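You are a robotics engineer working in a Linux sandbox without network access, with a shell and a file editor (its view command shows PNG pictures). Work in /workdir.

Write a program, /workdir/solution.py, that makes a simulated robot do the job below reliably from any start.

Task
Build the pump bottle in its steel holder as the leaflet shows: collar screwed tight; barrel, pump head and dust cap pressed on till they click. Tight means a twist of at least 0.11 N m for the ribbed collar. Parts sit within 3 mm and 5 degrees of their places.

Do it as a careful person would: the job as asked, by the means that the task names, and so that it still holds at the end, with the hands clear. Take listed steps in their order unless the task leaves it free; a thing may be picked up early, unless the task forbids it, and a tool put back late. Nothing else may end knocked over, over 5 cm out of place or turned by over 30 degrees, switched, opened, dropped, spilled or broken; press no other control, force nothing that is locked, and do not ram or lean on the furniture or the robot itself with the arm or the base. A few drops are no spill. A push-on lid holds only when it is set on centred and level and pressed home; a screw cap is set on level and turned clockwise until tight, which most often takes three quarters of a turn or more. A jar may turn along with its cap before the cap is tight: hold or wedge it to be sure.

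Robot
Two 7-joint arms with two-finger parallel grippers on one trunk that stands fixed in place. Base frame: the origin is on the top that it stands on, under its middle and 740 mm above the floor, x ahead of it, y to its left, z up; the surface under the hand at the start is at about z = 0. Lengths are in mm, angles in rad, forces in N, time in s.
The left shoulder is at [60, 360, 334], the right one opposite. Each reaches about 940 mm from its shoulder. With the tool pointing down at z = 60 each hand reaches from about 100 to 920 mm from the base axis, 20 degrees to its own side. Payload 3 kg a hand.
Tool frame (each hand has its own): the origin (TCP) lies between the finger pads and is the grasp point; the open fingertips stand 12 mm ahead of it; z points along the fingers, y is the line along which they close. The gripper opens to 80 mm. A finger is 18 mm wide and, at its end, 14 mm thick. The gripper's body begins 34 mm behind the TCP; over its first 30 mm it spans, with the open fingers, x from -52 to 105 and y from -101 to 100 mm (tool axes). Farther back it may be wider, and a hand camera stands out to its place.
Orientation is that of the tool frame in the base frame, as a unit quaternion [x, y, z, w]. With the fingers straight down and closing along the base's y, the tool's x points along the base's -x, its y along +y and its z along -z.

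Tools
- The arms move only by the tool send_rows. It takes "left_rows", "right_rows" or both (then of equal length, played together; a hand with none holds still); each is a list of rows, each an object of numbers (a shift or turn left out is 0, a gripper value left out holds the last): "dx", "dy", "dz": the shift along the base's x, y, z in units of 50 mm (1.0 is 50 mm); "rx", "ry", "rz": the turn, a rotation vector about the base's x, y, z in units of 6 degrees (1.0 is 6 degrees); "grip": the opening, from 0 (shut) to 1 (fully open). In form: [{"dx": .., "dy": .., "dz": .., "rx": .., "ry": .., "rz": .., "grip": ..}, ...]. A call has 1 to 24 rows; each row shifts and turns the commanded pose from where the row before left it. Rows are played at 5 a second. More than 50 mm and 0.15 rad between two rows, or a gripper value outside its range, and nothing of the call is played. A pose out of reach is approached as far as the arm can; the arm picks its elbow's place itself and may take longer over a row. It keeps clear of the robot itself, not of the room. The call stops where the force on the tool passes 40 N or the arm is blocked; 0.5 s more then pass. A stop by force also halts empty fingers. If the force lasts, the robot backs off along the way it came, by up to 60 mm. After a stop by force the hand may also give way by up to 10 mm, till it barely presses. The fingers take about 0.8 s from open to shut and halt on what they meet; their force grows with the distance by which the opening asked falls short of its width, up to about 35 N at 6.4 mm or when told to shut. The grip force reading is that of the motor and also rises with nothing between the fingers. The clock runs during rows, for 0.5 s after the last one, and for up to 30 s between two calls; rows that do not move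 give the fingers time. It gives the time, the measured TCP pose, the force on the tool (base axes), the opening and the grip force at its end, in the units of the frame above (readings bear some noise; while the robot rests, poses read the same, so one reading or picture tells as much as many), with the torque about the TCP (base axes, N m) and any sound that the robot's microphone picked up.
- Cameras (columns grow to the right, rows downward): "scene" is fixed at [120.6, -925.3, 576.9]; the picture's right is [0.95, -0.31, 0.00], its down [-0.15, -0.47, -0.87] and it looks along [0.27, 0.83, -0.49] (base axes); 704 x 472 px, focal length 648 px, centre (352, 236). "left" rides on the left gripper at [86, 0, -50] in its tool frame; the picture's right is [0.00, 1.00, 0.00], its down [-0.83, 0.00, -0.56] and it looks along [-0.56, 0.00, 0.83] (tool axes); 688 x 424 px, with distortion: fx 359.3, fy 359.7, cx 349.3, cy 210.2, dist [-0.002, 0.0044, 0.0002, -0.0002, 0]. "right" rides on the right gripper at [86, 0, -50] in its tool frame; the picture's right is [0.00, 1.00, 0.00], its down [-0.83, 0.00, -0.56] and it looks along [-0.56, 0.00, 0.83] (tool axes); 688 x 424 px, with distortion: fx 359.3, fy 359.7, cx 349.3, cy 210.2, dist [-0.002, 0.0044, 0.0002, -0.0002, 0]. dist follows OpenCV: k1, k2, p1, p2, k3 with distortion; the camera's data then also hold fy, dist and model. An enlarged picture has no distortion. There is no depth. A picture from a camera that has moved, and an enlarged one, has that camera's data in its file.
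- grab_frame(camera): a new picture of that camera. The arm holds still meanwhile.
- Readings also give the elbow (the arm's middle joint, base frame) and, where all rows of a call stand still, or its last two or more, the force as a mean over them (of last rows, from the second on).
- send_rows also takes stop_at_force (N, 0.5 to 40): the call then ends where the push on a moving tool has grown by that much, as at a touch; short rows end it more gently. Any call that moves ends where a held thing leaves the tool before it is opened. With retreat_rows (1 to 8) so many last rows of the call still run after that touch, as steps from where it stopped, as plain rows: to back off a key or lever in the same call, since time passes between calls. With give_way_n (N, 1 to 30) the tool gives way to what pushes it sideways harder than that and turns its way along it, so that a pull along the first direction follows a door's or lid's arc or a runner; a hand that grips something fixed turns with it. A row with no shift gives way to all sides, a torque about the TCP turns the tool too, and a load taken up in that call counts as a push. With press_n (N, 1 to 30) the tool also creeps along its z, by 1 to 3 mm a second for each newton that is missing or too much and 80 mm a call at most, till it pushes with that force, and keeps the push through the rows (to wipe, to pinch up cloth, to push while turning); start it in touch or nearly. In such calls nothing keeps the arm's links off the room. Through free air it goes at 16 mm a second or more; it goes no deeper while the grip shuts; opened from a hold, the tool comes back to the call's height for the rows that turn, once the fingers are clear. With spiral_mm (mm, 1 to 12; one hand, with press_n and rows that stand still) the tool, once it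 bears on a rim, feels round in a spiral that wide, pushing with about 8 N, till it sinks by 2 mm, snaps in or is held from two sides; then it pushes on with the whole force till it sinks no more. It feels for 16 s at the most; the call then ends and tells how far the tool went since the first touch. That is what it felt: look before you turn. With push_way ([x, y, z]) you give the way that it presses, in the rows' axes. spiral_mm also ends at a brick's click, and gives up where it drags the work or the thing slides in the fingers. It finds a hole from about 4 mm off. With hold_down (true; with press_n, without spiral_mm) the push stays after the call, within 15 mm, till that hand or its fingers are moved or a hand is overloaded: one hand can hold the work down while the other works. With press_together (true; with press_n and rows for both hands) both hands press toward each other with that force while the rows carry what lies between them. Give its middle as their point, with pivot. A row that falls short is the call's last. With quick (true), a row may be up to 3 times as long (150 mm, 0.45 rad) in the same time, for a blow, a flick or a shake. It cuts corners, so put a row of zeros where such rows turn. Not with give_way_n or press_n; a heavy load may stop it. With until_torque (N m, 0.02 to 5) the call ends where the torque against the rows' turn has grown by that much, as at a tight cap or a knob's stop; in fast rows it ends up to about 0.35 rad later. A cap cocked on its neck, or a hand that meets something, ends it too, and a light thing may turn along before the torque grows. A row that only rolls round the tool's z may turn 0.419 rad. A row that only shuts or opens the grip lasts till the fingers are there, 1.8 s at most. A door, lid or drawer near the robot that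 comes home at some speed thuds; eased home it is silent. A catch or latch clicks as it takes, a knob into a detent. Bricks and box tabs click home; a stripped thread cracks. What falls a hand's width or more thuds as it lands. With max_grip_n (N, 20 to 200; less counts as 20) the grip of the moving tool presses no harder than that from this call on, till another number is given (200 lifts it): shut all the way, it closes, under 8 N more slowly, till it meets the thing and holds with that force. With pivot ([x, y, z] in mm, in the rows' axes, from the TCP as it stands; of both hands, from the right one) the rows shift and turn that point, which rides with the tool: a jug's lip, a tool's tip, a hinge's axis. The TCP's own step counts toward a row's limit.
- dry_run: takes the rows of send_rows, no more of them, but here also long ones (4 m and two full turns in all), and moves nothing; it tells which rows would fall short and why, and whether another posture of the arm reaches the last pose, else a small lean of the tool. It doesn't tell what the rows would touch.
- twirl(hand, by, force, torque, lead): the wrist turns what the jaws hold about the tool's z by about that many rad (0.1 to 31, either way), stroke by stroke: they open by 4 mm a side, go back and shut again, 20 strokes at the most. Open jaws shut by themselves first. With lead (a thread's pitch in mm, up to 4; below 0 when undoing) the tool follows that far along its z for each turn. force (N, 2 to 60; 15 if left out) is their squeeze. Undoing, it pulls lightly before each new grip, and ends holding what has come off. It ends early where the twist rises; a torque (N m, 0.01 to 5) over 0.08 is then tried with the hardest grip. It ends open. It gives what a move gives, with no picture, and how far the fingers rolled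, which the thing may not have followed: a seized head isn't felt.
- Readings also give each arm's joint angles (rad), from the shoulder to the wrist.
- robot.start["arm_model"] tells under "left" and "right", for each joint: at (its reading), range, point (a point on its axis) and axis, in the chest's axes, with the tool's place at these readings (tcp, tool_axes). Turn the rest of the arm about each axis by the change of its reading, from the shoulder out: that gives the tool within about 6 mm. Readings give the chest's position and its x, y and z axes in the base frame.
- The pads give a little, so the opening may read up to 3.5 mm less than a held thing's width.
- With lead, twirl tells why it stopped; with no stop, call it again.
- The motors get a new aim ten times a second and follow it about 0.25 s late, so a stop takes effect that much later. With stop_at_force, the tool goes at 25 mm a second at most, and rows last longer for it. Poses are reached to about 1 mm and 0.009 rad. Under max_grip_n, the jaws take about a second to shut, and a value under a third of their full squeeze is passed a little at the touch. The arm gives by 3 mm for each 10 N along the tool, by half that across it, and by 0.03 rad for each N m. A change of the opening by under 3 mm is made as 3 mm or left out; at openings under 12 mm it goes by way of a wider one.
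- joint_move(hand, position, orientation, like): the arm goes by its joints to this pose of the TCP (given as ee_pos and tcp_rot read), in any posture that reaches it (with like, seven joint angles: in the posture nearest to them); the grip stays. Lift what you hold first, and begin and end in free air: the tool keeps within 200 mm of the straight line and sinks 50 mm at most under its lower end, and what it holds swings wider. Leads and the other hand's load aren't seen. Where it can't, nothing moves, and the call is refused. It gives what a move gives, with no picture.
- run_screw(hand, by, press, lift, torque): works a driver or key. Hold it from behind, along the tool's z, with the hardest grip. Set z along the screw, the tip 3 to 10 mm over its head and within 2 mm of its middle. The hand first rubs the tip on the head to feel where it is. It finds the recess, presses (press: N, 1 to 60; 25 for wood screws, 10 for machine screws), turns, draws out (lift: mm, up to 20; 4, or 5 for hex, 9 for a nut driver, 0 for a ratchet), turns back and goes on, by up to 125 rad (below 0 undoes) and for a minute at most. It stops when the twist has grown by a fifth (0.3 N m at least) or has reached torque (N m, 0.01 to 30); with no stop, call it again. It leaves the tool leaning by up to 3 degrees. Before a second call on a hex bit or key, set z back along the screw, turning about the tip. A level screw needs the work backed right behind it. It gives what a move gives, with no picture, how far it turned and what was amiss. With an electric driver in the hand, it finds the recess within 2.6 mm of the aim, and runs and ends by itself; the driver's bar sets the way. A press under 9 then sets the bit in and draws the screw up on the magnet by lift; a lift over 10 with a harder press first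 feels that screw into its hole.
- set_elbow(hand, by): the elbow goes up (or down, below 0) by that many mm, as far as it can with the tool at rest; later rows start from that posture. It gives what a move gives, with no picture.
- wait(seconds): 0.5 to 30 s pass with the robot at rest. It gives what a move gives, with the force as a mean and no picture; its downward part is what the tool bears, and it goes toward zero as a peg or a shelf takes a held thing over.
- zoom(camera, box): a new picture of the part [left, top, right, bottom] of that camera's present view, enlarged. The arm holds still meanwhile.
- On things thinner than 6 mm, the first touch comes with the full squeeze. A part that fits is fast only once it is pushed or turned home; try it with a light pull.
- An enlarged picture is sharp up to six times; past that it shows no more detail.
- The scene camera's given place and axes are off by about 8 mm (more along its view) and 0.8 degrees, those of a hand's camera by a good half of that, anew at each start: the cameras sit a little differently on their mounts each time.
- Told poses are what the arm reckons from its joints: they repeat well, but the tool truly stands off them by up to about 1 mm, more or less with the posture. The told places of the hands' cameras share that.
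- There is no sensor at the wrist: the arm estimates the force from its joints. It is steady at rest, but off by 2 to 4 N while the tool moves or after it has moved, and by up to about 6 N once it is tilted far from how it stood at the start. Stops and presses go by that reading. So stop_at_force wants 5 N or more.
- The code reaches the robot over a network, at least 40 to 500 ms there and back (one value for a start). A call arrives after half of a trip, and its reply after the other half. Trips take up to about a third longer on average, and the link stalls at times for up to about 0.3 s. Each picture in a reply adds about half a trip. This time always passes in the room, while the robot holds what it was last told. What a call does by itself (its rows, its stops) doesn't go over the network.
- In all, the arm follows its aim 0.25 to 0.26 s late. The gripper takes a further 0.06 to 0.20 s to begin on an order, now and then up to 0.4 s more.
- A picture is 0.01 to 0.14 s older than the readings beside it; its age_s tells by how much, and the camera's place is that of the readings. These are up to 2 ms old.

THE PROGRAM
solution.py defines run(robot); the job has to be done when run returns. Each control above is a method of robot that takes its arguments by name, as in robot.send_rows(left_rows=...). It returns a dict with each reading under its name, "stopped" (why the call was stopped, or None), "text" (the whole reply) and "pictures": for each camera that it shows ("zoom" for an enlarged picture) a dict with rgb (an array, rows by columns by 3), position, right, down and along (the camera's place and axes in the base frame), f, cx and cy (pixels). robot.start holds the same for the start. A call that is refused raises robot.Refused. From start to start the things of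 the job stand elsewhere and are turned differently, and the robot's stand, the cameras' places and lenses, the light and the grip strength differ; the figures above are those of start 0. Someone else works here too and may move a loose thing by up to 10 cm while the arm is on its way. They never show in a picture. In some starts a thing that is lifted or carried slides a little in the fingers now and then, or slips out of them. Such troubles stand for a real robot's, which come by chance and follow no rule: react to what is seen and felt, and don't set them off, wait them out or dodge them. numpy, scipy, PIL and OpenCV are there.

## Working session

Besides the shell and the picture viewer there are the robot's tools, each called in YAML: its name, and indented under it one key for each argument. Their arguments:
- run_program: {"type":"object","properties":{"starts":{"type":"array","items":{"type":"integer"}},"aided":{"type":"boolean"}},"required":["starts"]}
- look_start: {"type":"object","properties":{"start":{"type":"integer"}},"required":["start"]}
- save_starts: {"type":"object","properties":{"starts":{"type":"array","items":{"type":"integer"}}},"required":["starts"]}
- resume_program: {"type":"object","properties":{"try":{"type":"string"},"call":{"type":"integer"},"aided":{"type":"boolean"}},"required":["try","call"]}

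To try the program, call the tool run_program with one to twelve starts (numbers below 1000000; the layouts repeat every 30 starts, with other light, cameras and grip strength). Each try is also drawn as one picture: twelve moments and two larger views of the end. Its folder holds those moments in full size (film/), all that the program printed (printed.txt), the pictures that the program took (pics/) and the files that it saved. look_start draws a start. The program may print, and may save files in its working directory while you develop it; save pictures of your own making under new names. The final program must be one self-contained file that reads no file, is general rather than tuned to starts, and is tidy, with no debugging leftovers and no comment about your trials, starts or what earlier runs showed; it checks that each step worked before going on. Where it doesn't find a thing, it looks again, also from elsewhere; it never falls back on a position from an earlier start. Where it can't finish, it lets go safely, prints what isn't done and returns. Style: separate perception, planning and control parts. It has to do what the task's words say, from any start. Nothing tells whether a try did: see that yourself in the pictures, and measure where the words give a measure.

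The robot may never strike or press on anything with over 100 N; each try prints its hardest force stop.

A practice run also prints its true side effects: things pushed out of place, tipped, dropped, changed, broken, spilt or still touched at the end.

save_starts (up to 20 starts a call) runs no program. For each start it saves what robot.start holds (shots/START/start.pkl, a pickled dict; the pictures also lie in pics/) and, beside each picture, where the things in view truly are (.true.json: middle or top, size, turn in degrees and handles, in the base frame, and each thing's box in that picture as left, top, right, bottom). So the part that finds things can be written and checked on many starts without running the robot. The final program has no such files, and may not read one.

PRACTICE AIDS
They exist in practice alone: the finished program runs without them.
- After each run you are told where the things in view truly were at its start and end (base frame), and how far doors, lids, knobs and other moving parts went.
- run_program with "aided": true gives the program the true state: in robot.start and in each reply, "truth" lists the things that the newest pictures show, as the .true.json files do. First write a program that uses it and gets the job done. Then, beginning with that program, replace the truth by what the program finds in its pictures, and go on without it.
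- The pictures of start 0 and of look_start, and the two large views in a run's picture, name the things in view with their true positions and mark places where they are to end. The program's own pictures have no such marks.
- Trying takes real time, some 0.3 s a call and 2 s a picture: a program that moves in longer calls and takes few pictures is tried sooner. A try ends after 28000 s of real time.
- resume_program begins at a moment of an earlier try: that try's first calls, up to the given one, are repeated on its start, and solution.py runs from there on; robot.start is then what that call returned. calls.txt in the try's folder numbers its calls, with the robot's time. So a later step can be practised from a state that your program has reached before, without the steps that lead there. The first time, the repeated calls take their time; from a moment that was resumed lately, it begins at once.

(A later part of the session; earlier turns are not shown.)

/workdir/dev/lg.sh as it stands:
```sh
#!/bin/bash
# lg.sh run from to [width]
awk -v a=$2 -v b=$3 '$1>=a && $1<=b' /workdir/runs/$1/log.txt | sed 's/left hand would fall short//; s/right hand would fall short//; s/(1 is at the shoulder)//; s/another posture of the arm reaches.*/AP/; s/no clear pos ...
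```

```bash
cd /workdir && for r in 037_start1 037_start20 037_start27; do echo == $r; grep -n "held thing left" runs/$r/log.txt | cut -d: -f2- | awk '{$2="";$3="";print}' | cut -c1-150; grep '^--\|Setb' runs/$r/out.txt | cut -c1-50 | tr '\n' ';'; echo; done
```

```text
== 037_start1
192   send_rows left 2 [ 332.3 -133.7 63.1] -83.0 34.6 0.1 [-2.0, 0.3, 13.5] 0.0 q1.1,0.8,-0.0,1.6,-0.2,1.3,-0.2 stopped in row 2 (left hand): the hel
279   send_rows left 2 [329.2 -80.4 152. ] -173.2 -0.1 0.1 [-1.0, -1.4, -1.5] 25.2 q1.2,0.2,-0.2,2.3,0.1,0.6,-2.1 stopped in row 2 (left hand): the he
347   send_rows left 2 [328.9 -78.2 151.6] -129.6 -0.1 -0.0 [-0.2, -0.5, 0.4] 0.0 q0.8,0.2,0.2,2.3,-0.1,0.6,-1.2 stopped in row 2 (left hand): the hel
562   send_rows left 8 [ 258.7 -188.8 183.7] 116.7 -0.4 0.1 [-0.4, -1.0, -0.2] 0.0 q0.1,0.9,1.3,2.0,-1.0,1.1,-2.4 stopped in row 6 (left hand): the he
823   send_rows left 7 [330.3 -80.4 94.6] -39.4 -20.2 0.2 [0.2, 0.4, -0.1] 0.0 q0.8,0.3,0.1,2.4,-1.1,0.1,1.3 stopped in row 7 (left hand): the held th
-- foot call 44 clock 73.0 real 117;Setback: the foot has moved.;-- foot call 91 clock 128.3 real 173;-- piston call 140 clock 205.4 real 232;-- barrel call 176 clock 254.2 real 278;Setback: the barrel has left the fingers.;-- barrel call 233 clock 339.6 real 356;Setback: the left hand met something: stopped in r;-- barrel call 329 clock 467.6 real 470;Setback: the barrel has left the fingers.;-- barrel call 388 clock 546.4 real 533;-- pump call 472 clock 668.9 real 663;-- collar call 509 clock 717.9 real 705;Setback: the collar has left the fingers.;-- collar call 606 clock 860.4 real 827;-- head call 720 clock 1067.5 real 1162;-- cap call 803 clock 1183.7 real 1294;Setback: the cap has left the fingers.;-- cap call 864 clock 1268.9 real 1361;
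== 037_start20
159   send_rows left 2 [349.7 -20. 111.9] 14.8 -0.0 0.1 [-0.6, -0.2, 0.9] 23.7 q2.3,0.9,-1.3,2.4,1.2,1.0,0.4 stopped in row 2 (left hand): the held th
209   send_rows left 2 [348.7 -19.5 111.6] 30.2 0.4 -0.0 [0.1, 0.6, -0.5] 25.6 q1.1,0.2,-0.2,2.5,0.1,0.5,1.4 stopped in row 2 (left hand): the held th
591   send_rows left 2 [ 392.2 -374.6 98.9] 120.4 20.4 0.1 [-1.0, 0.5, 0.7] 0.0 q0.6,1.2,0.9,1.2,-1.1,0.8,-2.5 stopped in row 2 (left hand): the held 
-- foot call 35 clock 63.0 real 107;-- piston call 72 clock 106.1 real 149;-- barrel call 116 clock 157.1 real 203;Setback: the left hand met something: stopped in r;-- barrel call 193 clock 267.8 real 314;Setback: the left hand met something: stopped in r;-- barrel call 242 clock 342.4 real 378;-- pump call 298 clock 408.8 real 465;-- collar call 334 clock 451.2 real 504;-- head call 512 clock 773.7 real 994;-- cap call 572 clock 845.4 real 1105;Setback: the cap has left the fingers.;-- cap call 627 clock 919.6 real 1164;
== 037_start27
161   send_rows left 2 [430.9 -98.8 113.2] -8.1 -0.1 -0.3 [-0.2, 1.1, -0.4] 0.0 q1.3,0.5,-0.4,2.1,0.3,0.6,0.5 stopped in row 2 (left hand): the held t
-- foot call 37 clock 58.6 real 104;-- piston call 78 clock 105.0 real 149;-- barrel call 118 clock 148.2 real 194;Setback: the barrel has left the fingers.;-- barrel call 192 clock 251.3 real 302;-- pump call 243 clock 308.0 real 374;-- collar call 307 clock 386.6 real 444;-- head call 477 clock 634.4 real 854;-- cap call 527 clock 690.7 real 931;
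```

```bash
cd /workdir && grep -h REFUSED runs/037_start17/log.txt runs/037_start20/log.txt | cut -c1-150; n=$(grep -m1 REFUSED runs/037_start20/log.txt | cut -d' ' -f1); dev/lg.sh 037_start20 $((n-3)) $((n+48)) 150 | grep -v "joint_move right\|dry_run" | head -40
```

```text
365 0 0 REFUSED right [ 255. -378.  455.] [-1.39 -1.51  0.48  2.53  0.51  2.07 -3.22] joint_move was refused: it found no way there; nothing moved
365 0 0 REFUSED right [ 232. -371.  482.] [-1.58 -1.62  0.34  2.51  0.54  2.19 -3.14] joint_move was refused: it found no way there; nothing moved
423 0 0 REFUSED left [ 233. -207.  295.] [ 1.24  0.17  0.04  1.95 -0.01  1.02  0.7 ] joint_move was refused: it found no way there; nothing moved
424 0 0 REFUSED left [ 233. -207.  295.] [ 1.24  0.17  0.04  1.95 -0.01  1.02  0.7 ] joint_move was refused: it found no way there; nothing moved
425 0 0 REFUSED left [ 233. -207.  295.] [ 1.24  0.17  0.04  1.95 -0.01  1.02  0.7 ] joint_move was refused: it found no way there; nothing moved
426 0 0 REFUSED left [ 233. -207.  295.] [ 1.24  0.17  0.04  1.95 -0.01  1.02  0.7 ] joint_move was refused: it found no way there; nothing moved
448 0 0 REFUSED left [355. -83. 297.] [ 1.03  0.06 -0.04  2.06 -0.03  1.15  0.55] joint_move was refused: it found no way there; nothing moved
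449 0 0 REFUSED left [ 233. -207.  295.] [ 1.23  0.17  0.04  1.95 -0.01  1.02  0.97] joint_move was refused: it found no way there; nothing moved
449 0 0 REFUSED left [ 376. -188.  423.] [ 0.97  0.06  0.11  1.83 -0.12  0.98  0.56] joint_move was refused: it found no way there; nothing moved
449 0 0 REFUSED left [301. -55. 301.] [ 1.21 -0.04 -0.15  2.17 -0.04  1.24  0.7 ] joint_move was refused: it found no way there; nothing moved
420   sr right 6 {'F': 9.0} [ 237.3 -211.2 93.4] 134.8 -69.9 -0.1 [-1.8, 0.2, 0.5] 64.0 q-0.7,0.3,0.7,2.8,0.7,1.1,-2.9
421   sr right 1 [ 237.3 -211.2 93.4] 134.8 -69.9 0.3 [-1.9, 0.4, -0.8] 39.3 q-0.7,0.3,0.7,2.8,0.7,1.1,-2.9
422   joint_move left 0 [459.3 215.8 369.1] -17.2 7.4 0.6 [-1.9, 1.0, 2.1] 54.2 q0.4,-0.3,-0.0,2.3,-0.0,1.3,0.1
423   joint_move left 0 [422.7 60.6 299.4] -34.4 14.8 3.9 [-0.6, 0.1, 1.1] 54.2 q0.8,-0.0,-0.1,2.2,-0.0,1.3,0.1
423   REFUSED left [ 233. -207. 295.] [ 1.24 0.17 0.04 1.95 -0.01 1.02 0.7 ] joint_move was refused: it found no way there; nothing moved
424   joint_move left 0 [232.3 -84.5 298. ] -31.5 16.3 9.2 [-1.2, 0.4, 2.6] 54.2 q1.0,0.0,0.2,2.1,0.0,1.4,0.6
424   REFUSED left [ 233. -207. 295.] [ 1.24 0.17 0.04 1.95 -0.01 1.02 0.7 ] joint_move was refused: it found no way there; nothing moved
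425   joint_move left 0 [186.3 -88.6 298.5] -31.4 11.5 11.4 [0.7, 1.4, 1.8] 54.2 q1.0,-0.0,0.3,2.2,0.0,1.3,0.8
425   REFUSED left [ 233. -207. 295.] [ 1.24 0.17 0.04 1.95 -0.01 1.02 0.7 ] joint_move was refused: it found no way there; nothing moved
426   joint_move left 0 [168.3 -75.3 220.7] -27.4 26.7 20.3 [-1.0, 1.2, 5.5] 54.2 q1.3,0.2,0.0,2.1,0.1,1.4,0.8
426   REFUSED left [ 233. -207. 295.] [ 1.24 0.17 0.04 1.95 -0.01 1.02 0.7 ] joint_move was refused: it found no way there; nothing moved
428   sr left 4 [168.2 -74.9 320.3] -27.5 26.6 19.9 [-1.8, 1.6, 2.5] 54.2 q1.2,0.1,0.0,2.0,0.1,1.7,0.9
429   joint_move left 0 [385. 106.2 379.6] -12.0 15.8 4.4 [-1.3, -0.3, 0.6] 54.2 q0.6,-0.3,0.0,2.2,0.1,1.5,0.4
430   joint_move left 0 [430. 360.4 420.1] -0.1 -0.0 -0.2 [0.7, 0.0, 1.0] 54.2 q0.0,-0.6,-0.0,2.4,0.0,1.3,-0.0
431   sr right 1 [ 237.3 -211.3 93.4] 134.8 -69.9 0.3 [-0.8, 0.1, -1.5] 64.3 q-0.7,0.3,0.7,2.8,0.7,1.1,-2.9
432   sr right 22 [ 244.9 -219.5 398.8] 134.9 -69.8 -0.2 [0.1, 1.0, -1.6] 64.3 q-0.6,-0.7,0.5,2.6,0.8,2.3,-2.7
443   sr right 13 [ 248.1 -215.6 204. ] 149.9 -70.1 -0.1 [-2.2, 0.8, -1.6] 64.3 q1.4,-0.2,-1.3,2.7,0.5,1.5,-2.7
444   sr right 18 {'F': 9.0} [ 248.6 -216. 119.3] 149.9 -70.1 -0.1 [-1.6, -0.8, -1.6] 64.3 q1.2,0.5,-1.0,2.6,0.9,1.7,-3.2
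445   sr right 6 {'F': 9.0} [ 237.9 -209. 93.7] 149.9 -70.1 -0.1 [-1.4, -1.3, -1.6] 64.3 q1.2,0.5,-0.9,2.6,0.9,1.7,-3.3
446   sr right 1 [ 237.9 -209. 93.7] 149.9 -70.1 -0.1 [-1.5, -1.2, -1.4] 39.1 q1.2,0.5,-0.9,2.6,0.9,1.7,-3.3
447   joint_move left 0 [459.9 216.5 369.3] -17.2 7.5 0.8 [-0.6, 2.7, -0.1] 54.2 q0.4,-0.3,-0.0,2.3,-0.0,1.3,0.1
448   joint_move left 0 [422.9 61.6 299.3] -34.3 14.6 4.1 [-1.3, 2.0, 2.7] 54.2 q0.8,-0.0,-0.1,2.2,-0.0,1.3,0.1
448   REFUSED left [355. -83. 297.] [ 1.03 0.06 -0.04 2.06 -0.03 1.15 0.55] joint_move was refused: it found no way there; nothing moved
449   joint_move left 0 [461. 20.9 345.8] -7.7 5.5 2.9 [-1.3, 0.8, 2.8] 54.2 q0.8,-0.0,-0.1,2.0,0.0,1.2,0.6
449   REFUSED left [ 233. -207. 295.] [ 1.23 0.17 0.04 1.95 -0.01 1.02 0.97] joint_move was refused: it found no way there; nothing moved
449   REFUSED left [ 376. -188. 423.] [ 0.97 0.06 0.11 1.83 -0.12 0.98 0.56] joint_move was refused: it found no way there; nothing moved
449   REFUSED left [301. -55. 301.] [ 1.21 -0.04 -0.15 2.17 -0.04 1.24 0.7 ] joint_move was refused: it found no way there; nothing moved
450   joint_move left 0 [429.6 360.4 420.8] -0.1 -0.1 0.1 [0.8, -0.5, -0.7] 54.2 q0.0,-0.6,0.0,2.4,-0.0,1.3,-0.0
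451   sr right 1 [ 237.8 -209.3 93.7] 149.9 -70.1 -0.1 [-1.5, -1.3, -1.3] 64.0 q1.2,0.5,-0.9,2.6,0.9,1.7,-3.3
452   sr right 22 [ 247.5 -215.7 398.1] 150.0 -69.8 0.3 [-1.5, -0.2, -0.5] 64.0 q1.0,-0.7,-0.9,2.6,0.5,1.8,-2.1
463   sr right 14 [ 241.8 -221.5 204.1] 120.2 -70.1 0.0 [-2.0, 0.3, -1.0] 64.0 q-0.6,-0.3,0.5,2.9,0.9,1.6,-2.8
464   sr right 18 {'F': 9.0} [ 242. -221.4 119.5] 120.2 -70.1 0.0 [-0.9, 1.3, -1.8] 64.0 q-0.5,0.1,0.5,2.9,0.9,1.3,-3.0
465   sr right 6 {'F': 9.0} [ 237.4 -214.3 100.1] 120.2 -69.9 0.1 [0.6, -0.6, -0.7] 64.0 q-0.6,0.2,0.5,2.9,0.9,1.2,-3.0 stopped in row 6 (right hand):
466   sr right 2 {'F': 9.0} [ 237.5 -214.3 99.7] 120.2 -69.7 0.2 [-1.0, 0.7, 0.5] 64.0 q-0.6,0.2,0.5,2.9,0.9,1.2,-3.0 stopped in row 2 (right hand): t
467   sr right 22 [ 241. -221.6 398.8] 119.7 -70.1 -0.1 [-0.3, -0.3, -2.5] 64.0 q-0.6,-0.8,0.3,2.8,0.9,2.2,-2.4
```

```bash
cd /workdir && wc -l src/*.py && cat build.sh && cat dev/tail.py && cat src/00_parts.py
```

```text
   175 src/00_parts.py
   516 src/10_perception.py
   661 src/20_planning.py
   749 src/30_control.py
  2101 total
#!/bin/bash
# build.sh [dev [resume-state [experiment]]]
cd /workdir; cat src/*.py > solution.py
if [ "$1" = dev ]; then cat dev/tail.py >> solution.py; echo "RESUME='$2'" >> solution.py; [ -n "$3" ] && cat $3 >> solution.py; fi
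python -m py_compile solution.py && python -m pyflakes solution.py 2>/dev/null; wc -l solution.py


# ---- DEV
import pickle, sys, time, traceback
np.set_printoptions(precision=2, suppress=True, linewidth=220)
NAMES={HOLDER:'steel bottle holder',FOOT:'bottle foot',PISTON:'piston',BARREL:'frosted barrel',PUMP:'pump',COLLAR:'ribbed collar',HEAD:'pump head',CAP:'dust cap'}
DEV={'truth':{}, 'n':0, 'views':[], 'calls':0}
_call=Link.call
def call(self,name,**a):
    t0=time.time(); think=t0-DEV.get('t1',t0)
    try: r=_call(self,name,**a)
    except Setback as e:
        print(DEV['calls'],0,0,'REFUSED',a.get('hand'),np.round(a.get('position',0)),np.round(a.get('like',0),2),str(e)[:260],file=open('log.txt','a')); raise
    DEV['calls']+=1; DEV['t1']=time.time(); DEV['think']=DEV.get('think',0)+think
    if r.get('truth'): DEV['truth'].update({t['name']:t for t in r['truth']})
    extra=[k+':'+str(v) for k,v in r.items() if not k.startswith(('left_','right_','chest','clock','stopped','text','pictures','truth','arm_model','every row','stops so far','left joints allow','right joints allow','taken')) and 'times; it has' not in k]
    extra=[e[:170] for e in extra]
    with open('log.txt','a') as f:
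        s=a.get('hand') or a.get('camera') or ('left' if 'left_rows' in a else 'right'); R=self.readings
        if s not in('left','right'): s='left'
        P=Pose.of(R[s+'_ee_pos'],Rotation.from_quat(R[s+'_tcp_rot']).as_matrix())
        print(DEV['calls'],R['clock'],'%.0f/%.0f'%(think,DEV['t1']-t0),name,s,len(a.get(s+'_rows',[])),{k:v for k,v in a.items() if not k.endswith('rows') and k in('press_n','stop_at_force','spiral_mm','max_grip_n')} or '',P.position,'%.1f %.1f %.1f'%(P.yaw,P.tilt,P.roll),R[s+'_force'],R[s+'_opening'],'q'+','.join('%.1f'%q for q in R[s+'_joint angles']) if name in('send_rows','joint_move') else '',(r.get('stopped') or '')[:60],extra or '',file=f)
    if any('lean' in e or 'thud' in e for e in extra): print('   !!',DEV['calls'],extra)
    return r
Link.call=call
_view=Arm.view
def view(self,picture):
    v=_view(self,picture); DEV['views'].append(dict(pic=picture,side=self.side,view=v,pose=self.pose,opening=self.opening)); del DEV['views'][:-2]; return v
Arm.view=view
def note(self,tag,*a):
    if a and isinstance(a[0],Thing):
        old,seen,x=a; t=DEV['truth'].get(NAMES.get(old.kind)); n=2 if tag=='examine' else 1
        print('   #%d'%DEV['n'],DEV['calls'],tag,old.kind.name,seen.base,'d',seen.base-old.base,'l%.1f s%.2f x%.2f'%(seen.lean,seen.score,x),('err %s'%(seen.middle-t['centre']) if t else ''))
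        vs=DEV['views'][-n:]
        pickle.dump(dict(tag=tag,kind=old.kind.name,old=(old.base,old.axis),seen=(seen.base,seen.axis,seen.score),truth=t,pics=[(v['pic'],v['view'].hidden,v['pose'].position,v['pose'].axes,v['opening']) for v in vs],mount=vars(vs[0]['view'].mount).copy(),board=vars(self.world.board)),open('fit%03d.pkl'%DEV['n'],'wb')); DEV['n']+=1
    else: print('   ',DEV['calls'],tag,*a)
Watch.note=note
def dump(b,name):
    w=b.world
    pickle.dump(dict(calls=DEV['calls'],board=w.board and vars(w.board),leaflet=w.leaflet and vars(w.leaflet),built=(len(w.mounted),len(w.reached),b.finished),things={k.name:(t.base,t.axis,t.score) for k,t in w.things.items()},mounts={s:(vars(a.mount),a.calibrated) for s,a in b.arms.items()}),open(name,'wb'))
def restore(b,name):
    d=pickle.load(open(name,'rb')); w=b.world; K={k.name:k for k in STEPS+(HOLDER,RING)}; DEV['calls']=d['calls']
    w.board=Board(**d['board']); w.leaflet=Leaflet(**d['leaflet']); w.mounted,w.reached,b.finished=STEPS[:d['built'][0]],STEPS[:d['built'][1]],d['built'][2]; w.things={K[n]:Thing(K[n],*t) for n,t in d['things'].items()}
    for s,(m,c) in d['mounts'].items(): b.arms[s].mount=Mount(**m); b.arms[s].calibrated=c
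_install=Builder.install
def install(self,kind):
    dump(self,'state_%s_%d.pkl'%(kind.name,DEV['calls'])); print('--',kind.name,'call',DEV['calls'],'clock',self.link.readings['clock'],'real %.0f'%(time.time()-DEV['t0']),flush=True); return _install(self,kind)
Builder.install=install
_tighten=Builder.tighten
def tighten(self):
    dump(self,'state_tighten_%d.pkl'%DEV['calls']); return _tighten(self)
Builder.tighten=tighten
_survey=Watch.survey
def survey(self,*a):
    try: return _survey(self,*a)
    finally:
        m=self.arms['left'].mount; print('   survey',m.shift,np.degrees(m.turn),m.grey,' '.join('%s %s l%d s%.2f'%(k.name[:3],t.middle.round().astype(int),t.lean,t.score) for k,t in self.world.things.items()))
Watch.survey=survey
def run(robot):
    DEV['t0']=time.time()
    if RESUME:
        s0=pickle.load(open(RESUME.rsplit('/',1)[0]+'/start.pkl','rb')); robot.start={**s0,**{k:v for k,v in robot.start.items() if k!='pictures'}}
    pickle.dump(robot.start,open('start.pkl','wb'))
    b=Builder(robot)
    if RESUME:
        restore(b,RESUME); ts=b.take_stock; b.take_stock=lambda thorough:setattr(b,'take_stock',ts)
    out=sys.stdout; sys.stdout=open('out.txt','w',1)
    try: b.build()
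    except Exception: traceback.print_exc(file=sys.stdout)
    print('end call',DEV['calls'],'clock',b.link.readings['clock'],'real %.0f think %.0f rss %d'%(time.time()-DEV['t0'],DEV['think'],__import__('resource').getrusage(0).ru_maxrss/1024)); sys.stdout=out
    print(''.join(l for l in open('out.txt') if l.startswith(('Setback','Not done','The bottle is','end call','Traceback')) or 'Error' in l))
"""Builds the pump bottle in its steel holder.

The file has four parts: the kit (what the parts look like and how they go together),
perception, planning and control. Lengths are in mm and forces in N. Every part is a solid
of revolution, so its pose is the middle of its base and the direction of its axis.
"""
from contextlib import suppress
from dataclasses import dataclass, field, replace
from functools import cached_property, partial
from itertools import combinations, islice, product

import cv2
import numpy as np
from scipy.optimize import least_squares
from scipy.spatial import cKDTree
from scipy.spatial.transform import Rotation

X, Y, UP = np.eye(3)
BOARD_TOP = 9.0


def unit(v):
    v = np.asarray(v, float)
    return v / np.maximum(np.linalg.norm(v, axis=-1, keepdims=True), 1e-9)


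def square_to(axis):
    return unit(np.cross(axis, X if abs(axis[0]) < 0.7 else Y))


def angle_between(a, b):
    return np.degrees(np.arccos(np.clip(unit(a) @ unit(b), -1, 1)))


def heading(angle):
    """The level unit vector that points the given number of degrees to the left of ahead."""
    return np.array([np.cos(np.radians(angle)), np.sin(np.radians(angle)), 0.0])


def bearing(v):
    return float(np.degrees(np.arctan2(v[1], v[0])))


def wrap(angle):
    return (angle + 180.0) % 360.0 - 180.0


def level_distance(a, b):
    return float(np.hypot(a[0] - b[0], a[1] - b[1]))


# ======================================================================================
# The kit
# ======================================================================================

@dataclass(frozen=True)
class Kind:
    name: str
    profile: tuple          # half section as (radius, height) corners
    tint: tuple             # (log red/green, log blue/green) against a neutral grey
    clear: bool = False     # whether one can see through it
    seat: float = 0.0       # height of its base over the holder's base once it is in place
    hold: float = 0.0       # height of the grasp point over its base, from straight above
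    waist: float = 0.0      # the same for a slanted grasp
    width: float = 0.0      # its width between the pads
    rest: float = 0.0       # how far over its seat it stands before it is pressed or screwed
    least_score: float = 0.15   # the share of its outline that close views show at least

    @cached_property
    def height(self):
        return max(h for _, h in self.profile)

    @cached_property
    def radius(self):
        return max(r for r, _ in self.profile)

    @property
    def girth(self):
        return 2 * self.radius

    @cached_property
    def least_width(self):
        """The narrowest place that the pads may close on."""
        return 2 * min(r for r, _, _ in self.drums if r > 5)

    @cached_property
    def footing(self):
        """The radius of the rim that it stands on."""
        return max(r for r, h in self.profile if h == 0)

    def depth(self, axes):
        """How far its lowest point lies under its base when it points along each of the axes."""
        r, h = np.array(self.profile).T
        return (r * np.hypot(axes[..., :1], axes[..., 1:2]) - h * axes[..., 2:]).max(-1)

    @cached_property
    def drums(self):
        """Cylinders (radius, bottom, top) that enclose it together."""
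        levels, drums = sorted({h for _, h in self.profile}), []
        sides = list(zip(self.profile, self.profile[1:] + self.profile[:1]))
        for low, high in zip(levels, levels[1:]):
            r = max(max(a[0], b[0]) for a, b in sides if min(a[1], b[1]) <= low < max(a[1], b[1]))
            if drums and abs(drums[-1][0] - r) < 1.5:
                r, low = max(r, drums[-1][0]), drums.pop()[1]
            drums.append((r, low, high))
        return drums


GREY, WOOD, BROWN = (0.02, -0.03), (0.12, -0.19), (0.2, -0.36)
SALMON, TEAL, GOLD = (0.5, -0.14), (-0.6, 0.03), (0.27, -0.62)

HOLDER = Kind("holder", ((0, 0), (40, 0), (40, 17), (39, 18), (22, 18), (20.7, 16.7), (20.7, 10),
                         (0, 10)), GREY)
RING = Kind("ring", ((8, 0), (14, 0), (14, 14), (8, 14)), BROWN, least_score=0.12)
FOOT = Kind("foot", ((0, 0), (20, 0), (20, 18.2), (16.4, 18.2), (16.4, 23.2), (15.2, 24.4),
                     (2.4, 24.4), (2.4, 28.2), (1.5, 29.3), (0, 29.3)), SALMON,
            seat=10, hold=23, waist=13, width=40, least_score=0.2)
PISTON = Kind("piston", ((0, 6), (3, 6), (3, 1.2), (4.2, 0), (16, 0), (16, 13.4), (14.6, 15),
                         (0, 15)), TEAL,
              seat=34, hold=15, waist=8, width=32, least_score=0.2)
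BARREL = Kind("barrel", ((16.7, 0), (20, 0), (20, 77.2), (19.2, 78), (12.5, 78), (12.5, 90),
                         (9.4, 90), (8.5, 89), (8.5, 74), (16.7, 74)), GREY, clear=True,
              seat=28, hold=78, waist=60, width=40, rest=4.5, least_score=0.13)
PUMP = Kind("pump", ((0, 0), (7, 0), (7.8, 2.5), (7.8, 20), (12.1, 20), (12.1, 22.7), (7, 22.7),
                     (7, 33.3), (6.2, 34.3), (2.5, 34.3), (2.5, 45.3), (1.7, 46.2), (0, 46.2)), GREY,
            seat=98, hold=37, waist=31, width=14, least_score=0.19)
COLLAR = Kind("collar", ((13, 0), (20, 0), (20, 17.3), (16.6, 17.3), (16.6, 23), (15.8, 23.9),
                         (12.8, 23.9), (12.8, 17.3), (7.6, 17.3), (7.6, 15.3), (13, 15.3)), GOLD,
              seat=106, hold=17, waist=11, width=40, rest=4.5, least_score=0.17)
HEAD = Kind("head", ((0, 16), (2.7, 16), (2.7, 0), (12, 0), (12, 24.4), (10.6, 26), (0, 26)), SALMON,
            seat=127.5, hold=22, waist=14, width=24, rest=5.5, least_score=0.2)
CAP = Kind("cap", ((17, 0), (20, 0), (20, 34.5), (18.6, 36), (0, 36), (0, 33), (17, 33)), GREY, clear=True,
           seat=124, hold=33, waist=21, width=40, rest=1.0, least_score=0.15)

STEPS = (FOOT, PISTON, BARREL, PUMP, COLLAR, HEAD, CAP)
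THREAD_PITCH = 3.0
TIGHT = 0.11                # N m


@dataclass
class Thing:
    """A part at a pose, with the score (0 to 1) by which the pictures support it."""
    kind: Kind
    base: np.ndarray
    axis: np.ndarray = field(default_factory=UP.copy)
    score: float = 0.0

    def at(self, height):
        return self.base + height * self.axis

    @property
    def middle(self):
        return self.at(self.kind.height / 2)

    @property
    def lean(self):
        return float(angle_between(self.axis, UP))

    def distance(self, points):
        """From the part's outside to the points; below 0 within it."""
        offset = points - self.base
        along = offset @ self.axis
        aside = np.sqrt(np.maximum((offset ** 2).sum(-1) - along ** 2, 0))
        gaps = [(aside - max(r, 5.0), np.maximum(low - along, along - high))
                for r, low, high in self.kind.drums]
        return np.min([np.hypot(np.maximum(a, 0), np.maximum(b, 0)) + np.minimum(np.maximum(a, b), 0)
                       for a, b in gaps], 0)

    def skin(self):
        """Points on the part's outside."""
        first = square_to(self.axis)
        angles = np.radians(np.arange(0, 360, 22.5))[:, None]
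        ring = np.cos(angles) * first + np.sin(angles) * np.cross(self.axis, first)
        return np.vstack([self.at(h) + r * ring for r, low, high in self.kind.drums
                          for h in np.linspace(low, high, int((high - low) / 10) + 2)])
```

```bash
cd /workdir && sed -n 1,520p src/30_control.py
```

```text
# ======================================================================================
# Control
# ======================================================================================

STILL = {"dz": 0.0}
TCP = np.zeros(3)
SEATED = 2.0                # mm by which a part that is in place may seem to stand too high
SIDES = ("left", "right")


class Setback(Exception):
    """A move or a check went wrong; after a new look the step can be tried again."""


class NoWay(Setback):
    """None of the poses that would do can be reached."""


class Refusal(Setback):
    """The robot would not take a call."""


class Link:
    """The robot, and its newest readings."""

    def __init__(self, robot):
        self.robot, self.readings = robot, dict(robot.start)

    def call(self, name, **arguments):
        try:
            reply = getattr(self.robot, name)(**arguments)
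        except self.robot.Refused as refusal:
            raise Refusal(f"{name} was refused: {refusal}") from refusal
        if "clock" in reply:
            self.readings.update(reply)
        return reply


class Arm:
    """One arm with its hand and its camera."""

    def __init__(self, link, side, planner):
        self.link, self.side, self.planner = link, side, planner
        self.lens, self.mount, self.calibrated = link.readings["pictures"][side], Mount(), False
        self.load, self.other = None, None

    def read(self, name):
        return np.array(self.link.readings[f"{self.side}_{name}"], float)

    @property
    def pose(self):
        pose = Pose.of(self.read("ee_pos"), Rotation.from_quat(self.read("tcp_rot")).as_matrix())
        return self.planner.chain.unwound(pose, self.angles[6])

    @property
    def angles(self):
        return self.read("joint angles")

    @property
    def opening(self):
        return float(self.read("opening"))

    def rows(self, way, step, angle):
        """Rows that lead from where the hand is through the poses of a way."""
        rows, here = [], self.pose
        here = replace(here, yaw=way[0].yaw + wrap(here.yaw - way[0].yaw))
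        for goal in way:
            for pose in here.toward(goal, step, angle):
                turn = Rotation.from_matrix(pose.axes @ here.axes.T).as_rotvec(degrees=True)
                values = np.r_[(pose.position - here.position) / 50, turn / 6].tolist()
                rows.append(dict(zip(("dx", "dy", "dz", "rx", "ry", "rz"), values)))
                here = pose
        return rows

    def play(self, rows, **options):
        """Plays rows until they end or something stops them, and gives the last reply."""
        for first in range(0, len(rows), 24):
            reply = self.link.call("send_rows", **{f"{self.side}_rows": rows[first:first + 24]}, **options)
            if reply["stopped"]:
                break
        self.check_grip()
        return reply

    def check_grip(self):
        if self.load is not None and self.opening < self.load.kind.least_width - 5:
            kind, self.load = self.load.kind, None
            raise Setback(f"the {kind.name} has left the fingers")

    def can_follow(self, way):
        for step in (60, 100, 200):
            rows = self.rows(way, step, step / 4)
            if len(rows) <= 24:
                return "every row is in reach" in self.link.call("dry_run", **{f"{self.side}_rows": rows})["text"]
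        return False

    def free_turn(self, angle):
        """How much of a turn about the vertical the arm can make."""
        return next((part for part in np.linspace(angle, 0, 8, endpoint=False)
                     if self.can_follow([self.pose, self.pose.turned(part)])), 0.0)

    def move(self, *way, step=40.0):
        """Goes through free air."""
        for way in (way, way[-1:]):
            stopped = self.play(self.rows(way, step, 8.0))["stopped"]
            short = np.linalg.norm(self.pose.position - way[-1].position)
            if stopped and "near" not in stopped:
                raise Setback(f"the {self.side} hand met something: {stopped}")
            if short < 5 and self.pose.angle_to(way[-1]) < 4:
                return
            if stopped or short > 25:
                break
        raise NoWay(f"the {self.side} hand did not get through")

    def rise(self, height):
        self.move(self.pose.moved(height * UP), step=20)

    def shift(self, way, step, **options):
        count = int(np.linalg.norm(way) / step) + 1
        return self.play([dict(zip(("dx", "dy", "dz"), (way / 50 / count).tolist()))] * count, **options)

    def line_up(self, target, within, point=TCP):
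        """Lowers a point of the tool to a target. The arm's sideways error is taken out on the
        last millimetres, while the joints keep moving and do not stick."""
        for _ in range(4):
            for height in (12, 8, 4, 0):
                self.shift(target + height * UP - self.pose.place(point), 12 if height == 12 else 3)
                if height < 8 and level_distance(self.pose.place(point), target) < within:
                    return

    def travel(self, goal, onward=(), low=False):
        """Goes to a pose, from which the poses `onward` must be in reach too, by a free route.
        Tells whether there was one."""
        for second_go in (False, True):
            hindered = False
            for lifted, *across, end in self.planner.routes(self.pose, goal, self.opening, self.load, low):
                hindered = True
                if self.can_follow([lifted, *across, end] + [pose.turned(end.yaw - goal.yaw) for pose in onward]):
                    with suppress(NoWay):
                        if lifted.position[2] > self.pose.position[2] + 3:
                            self.move(lifted, step=25)
                        self.move(lifted, *across, step=40 if self.load is None else 30)
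                        if end.position[2] < across[-1].position[2] - 1:
                            self.move(end, step=18)
                        return True
                    break
            if second_go or not hindered or not self.straighten():
                return False

    def travel_to_any(self, poses, limit=12):
        for pose in islice(poses, limit):
            if self.travel(pose):
                return pose
        raise NoWay(f"the {self.side} hand finds no way")

    def by_joints(self, pose, posture):
        """Goes by the joints to a pose, in the given posture. Tells whether there was a way."""
        chain = self.planner.chain
        others = self.other.planner.chain.body(self.other.angles[None])[0]
        for tried in range(4):
            path = next(islice(self.planner.joint_paths(self.angles, posture, others, self.load), tried, None), None)
            if path is None:
                break
            with suppress(Refusal):
                for angles, end in zip(path, [chain.pose(angles) for angles in path[:-1]] + [pose]):
                    reply = self.link.call("joint_move", hand=self.side, position=end.position.tolist(),
                                           orientation=Rotation.from_matrix(end.axes).as_quat().tolist(),
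                                           like=angles.tolist())
                    self.check_grip()
                    if reply["stopped"]:
                        raise Setback(f"the {self.side} arm met something: {reply['stopped']}")
                return True
        return False

    def straighten(self):
        """Undoes the twist that the arm has taken on, near where the hand is. Tells whether it did."""
        here, chain = self.pose, self.planner.chain
        inward = np.sign(chain.easy_yaw(here) - here.yaw)
        poses = [here.moved(rise * UP).turned(inward * turn) for rise in (0, 60, 140) for turn in (0, 60)]
        for pose, posture, found in zip(poses, *chain.solve(poses)):
            if found:
                if np.abs(posture - self.angles).max() < 0.4:
                    break
                if self.planner.world.air(chain.body(posture[None]))[0] > 5 and self.by_joints(pose, posture):
                    return True
        return False

    def swing(self, pose, posture=None):
        """Goes up, and then by the joints to a pose high over the table."""
        if self.pose.position[2] < 300:
            with suppress(NoWay):
                self.travel_to_any(self.planner.lookouts(self.pose, 320), limit=17)
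        if not self.by_joints(pose, self.planner.chain.solve([pose])[0][0] if posture is None else posture):
            raise NoWay(f"the {self.side} arm finds no way round")

    def park(self):
        pose = self.planner.parking()
        if np.linalg.norm(self.pose.position - pose.position) > 20:
            self.swing(pose)

    def feel(self, way, step=2.0, force=7.0):
        """Moves slowly until it touches something, and tells how much of the way is left."""
        goal = self.pose.position + way
        for _ in range(3):
            before = self.pose.position
            stopped = self.shift(way, step, stop_at_force=force)["stopped"]
            way = unit(way) * ((goal - self.pose.position) @ unit(way))
            if not stopped or np.linalg.norm(self.pose.position - before) < 4:
                return np.linalg.norm(way) * bool(stopped)
        return np.linalg.norm(way)

    def feel_down(self, point, floor, **options):
        """Lowers a point of the tool until something is touched or the point is 4 mm under the
        floor, and tells how high over the floor it then is."""
        self.feel((floor - 4 - self.pose.place(point)[2]) * UP, **options)
        return self.pose.place(point)[2] - floor

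    def press(self, force, rows=6, **options):
        return self.play([STILL] * rows, press_n=force, **options)

    def grip(self, opening):
        if opening == 0 or abs(opening - self.opening) > 1:
            self.play([{"grip": min(opening / FULL_OPENING, 1.0)}])

    def release(self, opening):
        self.load = None
        self.grip(opening)

    def view(self, picture):
        pose = self.pose
        hidden = [pose.place(hull) for hull in Hand.finger_hulls(self.opening)]
        return View(picture, self.mount, hidden, self.planner.world.board)

    def picture(self):
        return self.view(self.link.call("grab_frame", camera=self.side)["pictures"][self.side])

    def close_up(self, point, reach):
        """An enlarged picture of what lies within `reach` of a point."""
        lens = self.lens
        size = np.array(lens["rgb"].shape[1::-1])
        local = CAMERA_AXES @ ((point - self.pose.position) @ self.pose.axes - CAMERA_PLACE)
        half = size / size[1] * np.clip(lens["f"] * (reach + 6) / local[2], size[1] / 12, size[1] / 2)
        middle = np.clip(lens["f"] * local[:2] / local[2] + (lens["cx"], lens["cy"]), half, size - half)
        box = np.round(np.r_[middle - half, middle + half]).astype(int).tolist()
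        return self.view(self.link.call("zoom", camera=self.side, box=box)["pictures"]["zoom"])


class Watch:
    """Keeps the world up to date by looking."""
    # From where the board is surveyed: offset along it, yaw, tilt and distance.
    VANTAGES = ((150, 0, 15, 400), (-130, 0, 15, 400), (-150, -80, 0, 400), (80, -90, 30, 400),
                (150, -170, 15, 430), (-110, -150, 10, 430))
    # The order in which parts are told apart: the most distinct first.
    ORDER = (FOOT, PISTON, COLLAR, HEAD, RING, PUMP, BARREL, CAP)

    def __init__(self, world, arms):
        self.world, self.arms = world, arms
        self.finders = {kind: Finder(kind) for kind in (HOLDER, RING) + STEPS}
        self.candidates = {}

    def find_board(self, arm):
        for y, yaw in ((-170, 0), (-420, -30), (100, 20)):
            arm.swing(Pose(np.array([330.0, y, 480.0]), yaw, 25))
            view = arm.picture()
            if not arm.calibrated:
                arm.mount.grey = learn_grey(view)
            board = find_board([view])
            if board is not None:
                return view, board
        raise Setback("the board is not to be seen")

    def survey(self, thorough=False):
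        """Finds the board, the leaflet, the holder and the loose parts, and gives the views."""
        world, arm = self.world, self.arms["left"]
        self.arms["right"].park()
        arm.release(FULL_OPENING)
        view, board = self.find_board(arm)
        world.board, views = world.board if arm.calibrated else board, [view]
        for along, yaw, tilt, distance in self.VANTAGES:
            aim = board.middle + along * (1.5 if thorough else 1.0) * board.length
            pose = Pose.looking_at(aim, yaw + 20 * thorough, tilt, distance + 40 * thorough)
            inward = unit((arm.planner.chain.shoulder - aim) * (1, 1, 0))
            with suppress(NoWay):
                arm.travel_to_any(pose.moved(back * inward) for back in (0, 40, 80, 130))
                views.append(arm.picture())
        if not arm.calibrated:
            points = calibrate(arm.mount, views)
            world.board = find_board(views) or board
            world.leaflet = find_leaflet(points, world.board)
        for view in views:
            view.board = world.board
        self.find_holder(views)
        self.find_parts(views, thorough)
        self.arms["right"].park()
        if not arm.calibrated:
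            self.calibrate(arm, views)
        return views

    def find_holder(self, views):
        world = self.world
        spots = possible_spots(views, world.board, world.leaflet)
        found = find_candidates(self.finders[HOLDER], views, spots, world.board.levels, [], 0.2)
        if not found or found[0].score < 0.15:
            raise Setback("the holder is not to be seen")
        base = np.r_[found[0].base[:2], world.board.levels(found[0].base, 0.0)[0]]
        if HOLDER not in world.things:
            world.things[HOLDER] = Thing(HOLDER, base)
        shift = base - world.things[HOLDER].base
        if np.linalg.norm(shift) > 4:
            for thing in world.stack:
                thing.base = thing.base + shift

    def find_parts(self, views, thorough):
        world, holder = self.world, self.world.things[HOLDER]
        spots = possible_spots(views, world.board, world.leaflet, holder)
        known, levels = world.stack, partial(world.board.levels, holder=holder)
        for kind in (kind for kind in self.ORDER if kind not in world.mounted):
            found = find_candidates(self.finders[kind], views, spots, levels, known, 0.12 if thorough else 0.3)
            self.candidates[kind] = found
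            world.things.pop(kind, None)
            if found:
                world.things[kind] = found[0]
                known += [found[0]] if found[0].score > kind.least_score else []

    def inspect_bottle(self):
        """Finds out which is the topmost part on the bottle."""
        world = self.world
        for kind in reversed(world.reached):
            elsewhere = world.things.get(kind)
            if elsewhere is None or elsewhere.score < 1.3 * kind.least_score or world.seat_gap(elsewhere) < 9:
                if self.seat_gap(kind) < np.inf:
                    return
        world.mounted = ()

    def seat_gap(self, kind):
        """Looks how far a part stands over its seat; infinite if it is not seen on the bottle."""
        guess = self.world.seated(kind)
        seen = self.examine(self.arms["left"], replace(guess, base=guess.at(kind.rest / 3)), least_colour=-1)
        gap = np.inf if seen is None else self.world.seat_gap(seen)
        if gap < np.inf:
            self.world.mount(seen)
        return gap

    def close_ups(self, arm, thing, count):
        """Enlarged pictures of a part from different sides."""
        poses, views = [], []
        for _ in range(count):
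            poses.append(arm.travel_to_any(arm.planner.viewpoints(
                thing.middle, arm.pose, arm.opening, poses, (thing.kind,))))
            views.append(arm.close_up(thing.middle, np.hypot(thing.kind.height / 2, thing.kind.radius) + 4))
        return views

    def calibrate(self, arm, earlier=()):
        holder = self.world.things[HOLDER]
        views = self.close_ups(arm, holder, 4)
        arm.mount.grey = learn_grey_from_wood(views)
        holder = calibrate_on(arm.mount, list(earlier) + views, self.finders[HOLDER], holder)
        arm.calibrated = True
        if not self.world.reached and arm.side == "left":
            self.world.things[HOLDER] = holder

    def examine(self, arm, thing, least_colour=0.15):
        """The part's pose from close by, or None if it is not about where it was thought to be."""
        kind, finder = thing.kind, self.finders[thing.kind]
        views = self.close_ups(arm, thing, 2)
        starts = [thing]
        if thing.lean > 45:
            starts.append(Thing(kind, thing.at(kind.height), -thing.axis))
        seen = max((finder.tumble(views, start, 3.0, 0.2 if start.lean > 10 else 0.08) for start in starts), key=lambda t: t.score)
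        if seen.lean < 5:
            seen = finder.refine(views, Thing(kind, seen.middle - kind.height / 2 * UP), np.eye(3))
            ground = self.world.board.levels(seen.base, 0.0)[0]
            if abs(seen.base[2] - ground) < 2.0:
                seen = finder.slide(views, Thing(kind, np.r_[seen.base[:2], ground]), 1.0)
        colour = finder.colour_score(views, seen.base[None], seen.axis[None])[0]
        self.note("examine", thing, seen, colour)
        return seen if seen.score > kind.least_score and colour > least_colour else None

    def note(self, *things):
        pass

    def locate(self, arm, kind):
        """Looks at the places where a loose part may be until it is found."""
        guesses = [self.world.things[kind]] if kind in self.world.things else []
        for guess in guesses + self.candidates.pop(kind, [])[1:3]:
            seen = self.examine(arm, guess)
            if seen is not None:
                self.world.things[kind] = seen
                return seen
        raise Setback(f"the {kind.name} is not where it was looked for")

    def still_there(self, arm, thing):
        """A last look from where the hand is: the pose of a part that has not moved, or None."""
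        view = arm.close_up(thing.middle, np.hypot(thing.kind.height / 2, thing.kind.radius) + 4)
        if arm.load is not None:
            view.hidden.append(arm.load.thing(arm.pose).skin())
        if view.sample(view.rgb, thing.skin())[1].mean() < 0.4:
            return thing
        finder = self.finders[thing.kind]
        seen = finder.slide([view], thing, 2.0)
        self.note("still", thing, seen, 0)
        if seen.score < 0.7 * thing.kind.least_score or np.linalg.norm(seen.base - thing.base) > 3:
            return None
        return seen

    def check_load(self, arm):
        """How the held part sits in the fingers."""
        pose = arm.pose
        held = arm.load.thing(pose)
        low = held.at(0.4 * min(held.kind.hold, held.kind.height))
        view = arm.close_up(low, np.hypot(held.kind.hold / 2, held.kind.radius) + 4)
        x, y, z = pose.axes.T
        finder = self.finders[held.kind]
        seen = finder.refine([view], held, (2.0 * x, 0.6 * y, 3.0 * z), (0.08 * np.cross(y, held.axis),))
        kept = finder.refine([view], held, 0.4 * pose.axes.T)
        self.note("load", held, seen, kept.score)
        if seen.score < 0.7 * held.kind.least_score:
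            raise Setback(f"the {held.kind.name} is not seen in the fingers as it was taken")
        if kept.score < 0.72 * seen.score:
            arm.load = Load.of(seen, pose)


class Builder:
    """Puts the bottle together."""
    ATTEMPTS = 7

    def __init__(self, robot):
        self.link, start = Link(robot), robot.start
        chest, chest_axes = np.array(start["chest position"]), np.array(start["chest axes"])
        chains = {side: Chain(start["arm_model"][side], chest, chest_axes) for side in SIDES}
        self.world = World([(chest + 600 * UP, 25.0)] + [(chain.shoulder + rise * UP, radius) for chain in chains.values()
                                              for rise, radius in ((90, 80.0), (-175, 100.0))])
        self.planners = {side: Planner(self.world, chain) for side, chain in chains.items()}
        self.arms = {side: Arm(self.link, side, planner) for side, planner in self.planners.items()}
        self.left, right = self.arms.values()
        self.left.other, right.other = right, self.left
        self.watch = Watch(self.world, self.arms)
        self.finished, self.faults = 0, []

    def build(self):
        setbacks, troubled = 0, True
        while self.finished < len(STEPS) and setbacks < self.ATTEMPTS:
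            try:
                if troubled:
                    self.take_stock(thorough=setbacks % 3 == 2)
                    troubled = False
                else:
                    self.install(STEPS[self.finished])
                    setbacks = 0
            except Setback as setback:
                print(f"Setback: {setback}.")
                setbacks, troubled = setbacks + 1, True
        self.let_go()
        for arm in self.arms.values():
            with suppress(Setback):
                arm.park()
        self.faults += [f"the {kind.name} is not in place" for kind in STEPS[self.finished:]]
        print("Not done: " + "; ".join(self.faults) + "." if self.faults else "The bottle is built.")

    def let_go(self):
        """Puts down whatever is held, if need be right where it is, and frees the hands."""
        for arm in sorted(self.arms.values(), key=lambda arm: -arm.pose.position[2]):
            with suppress(Setback):
                if arm.load is not None:
                    arm.rise(40)
            with suppress(Setback):
                if arm.load is not None:
                    self.put_down(arm, arm.planner.free_spots(arm.load.kind, arm.pose.position))
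            with suppress(Setback):
                if arm.load is not None:
                    arm.feel(-arm.load.thing(arm.pose).skin()[:, 2].min() * UP, step=4.0, force=8.0)
            with suppress(Setback):
                arm.release(min(arm.opening + 12, FULL_OPENING))
                if arm.pose.position[2] < 200:
                    arm.rise(110)

    def take_stock(self, thorough):
        """Looks at everything anew, and at how far the bottle has got."""
        world = self.world
        self.let_go()
        views, before = self.watch.survey(thorough), world.mounted
        self.watch.inspect_bottle()
        count = len(world.mounted)
        if count < len(before):
            self.watch.find_parts(views, thorough)
        sound = count == 0 or count <= self.finished and world.seat_gap(world.stack[-1]) < SEATED
        self.finished = count if sound else count - 1

    def install(self, kind):
        if kind not in self.world.mounted:
            self.fetch(kind)
            self.set_on(kind)
        if kind is COLLAR:
            self.run_down(force=25, beyond=90)
            self.tighten()
        elif kind.rest:
            self.press_home(kind)
        if self.watch.seat_gap(kind) > SEATED:
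            raise Setback(f"the {kind.name} is not seen in its place")
        self.finished += 1
        print(f"The {kind.name} is in place.")

    # ---- taking parts up and putting them down

    def take_over(self, arm):
        """Makes one arm the one that works."""
        arm.other.park()
        if not arm.calibrated:
            self.watch.calibrate(arm)

    def fetch(self, kind):
        """Ends with the part hanging straight down from the left hand."""
        world, left, shunned = self.world, self.left, None
        if kind not in world.things:
            raise Setback(f"the {kind.name} is not to be seen")
        for _ in range(6):
            self.take_over(left)
            with suppress(NoWay):
                self.watch.locate(left, kind)
```

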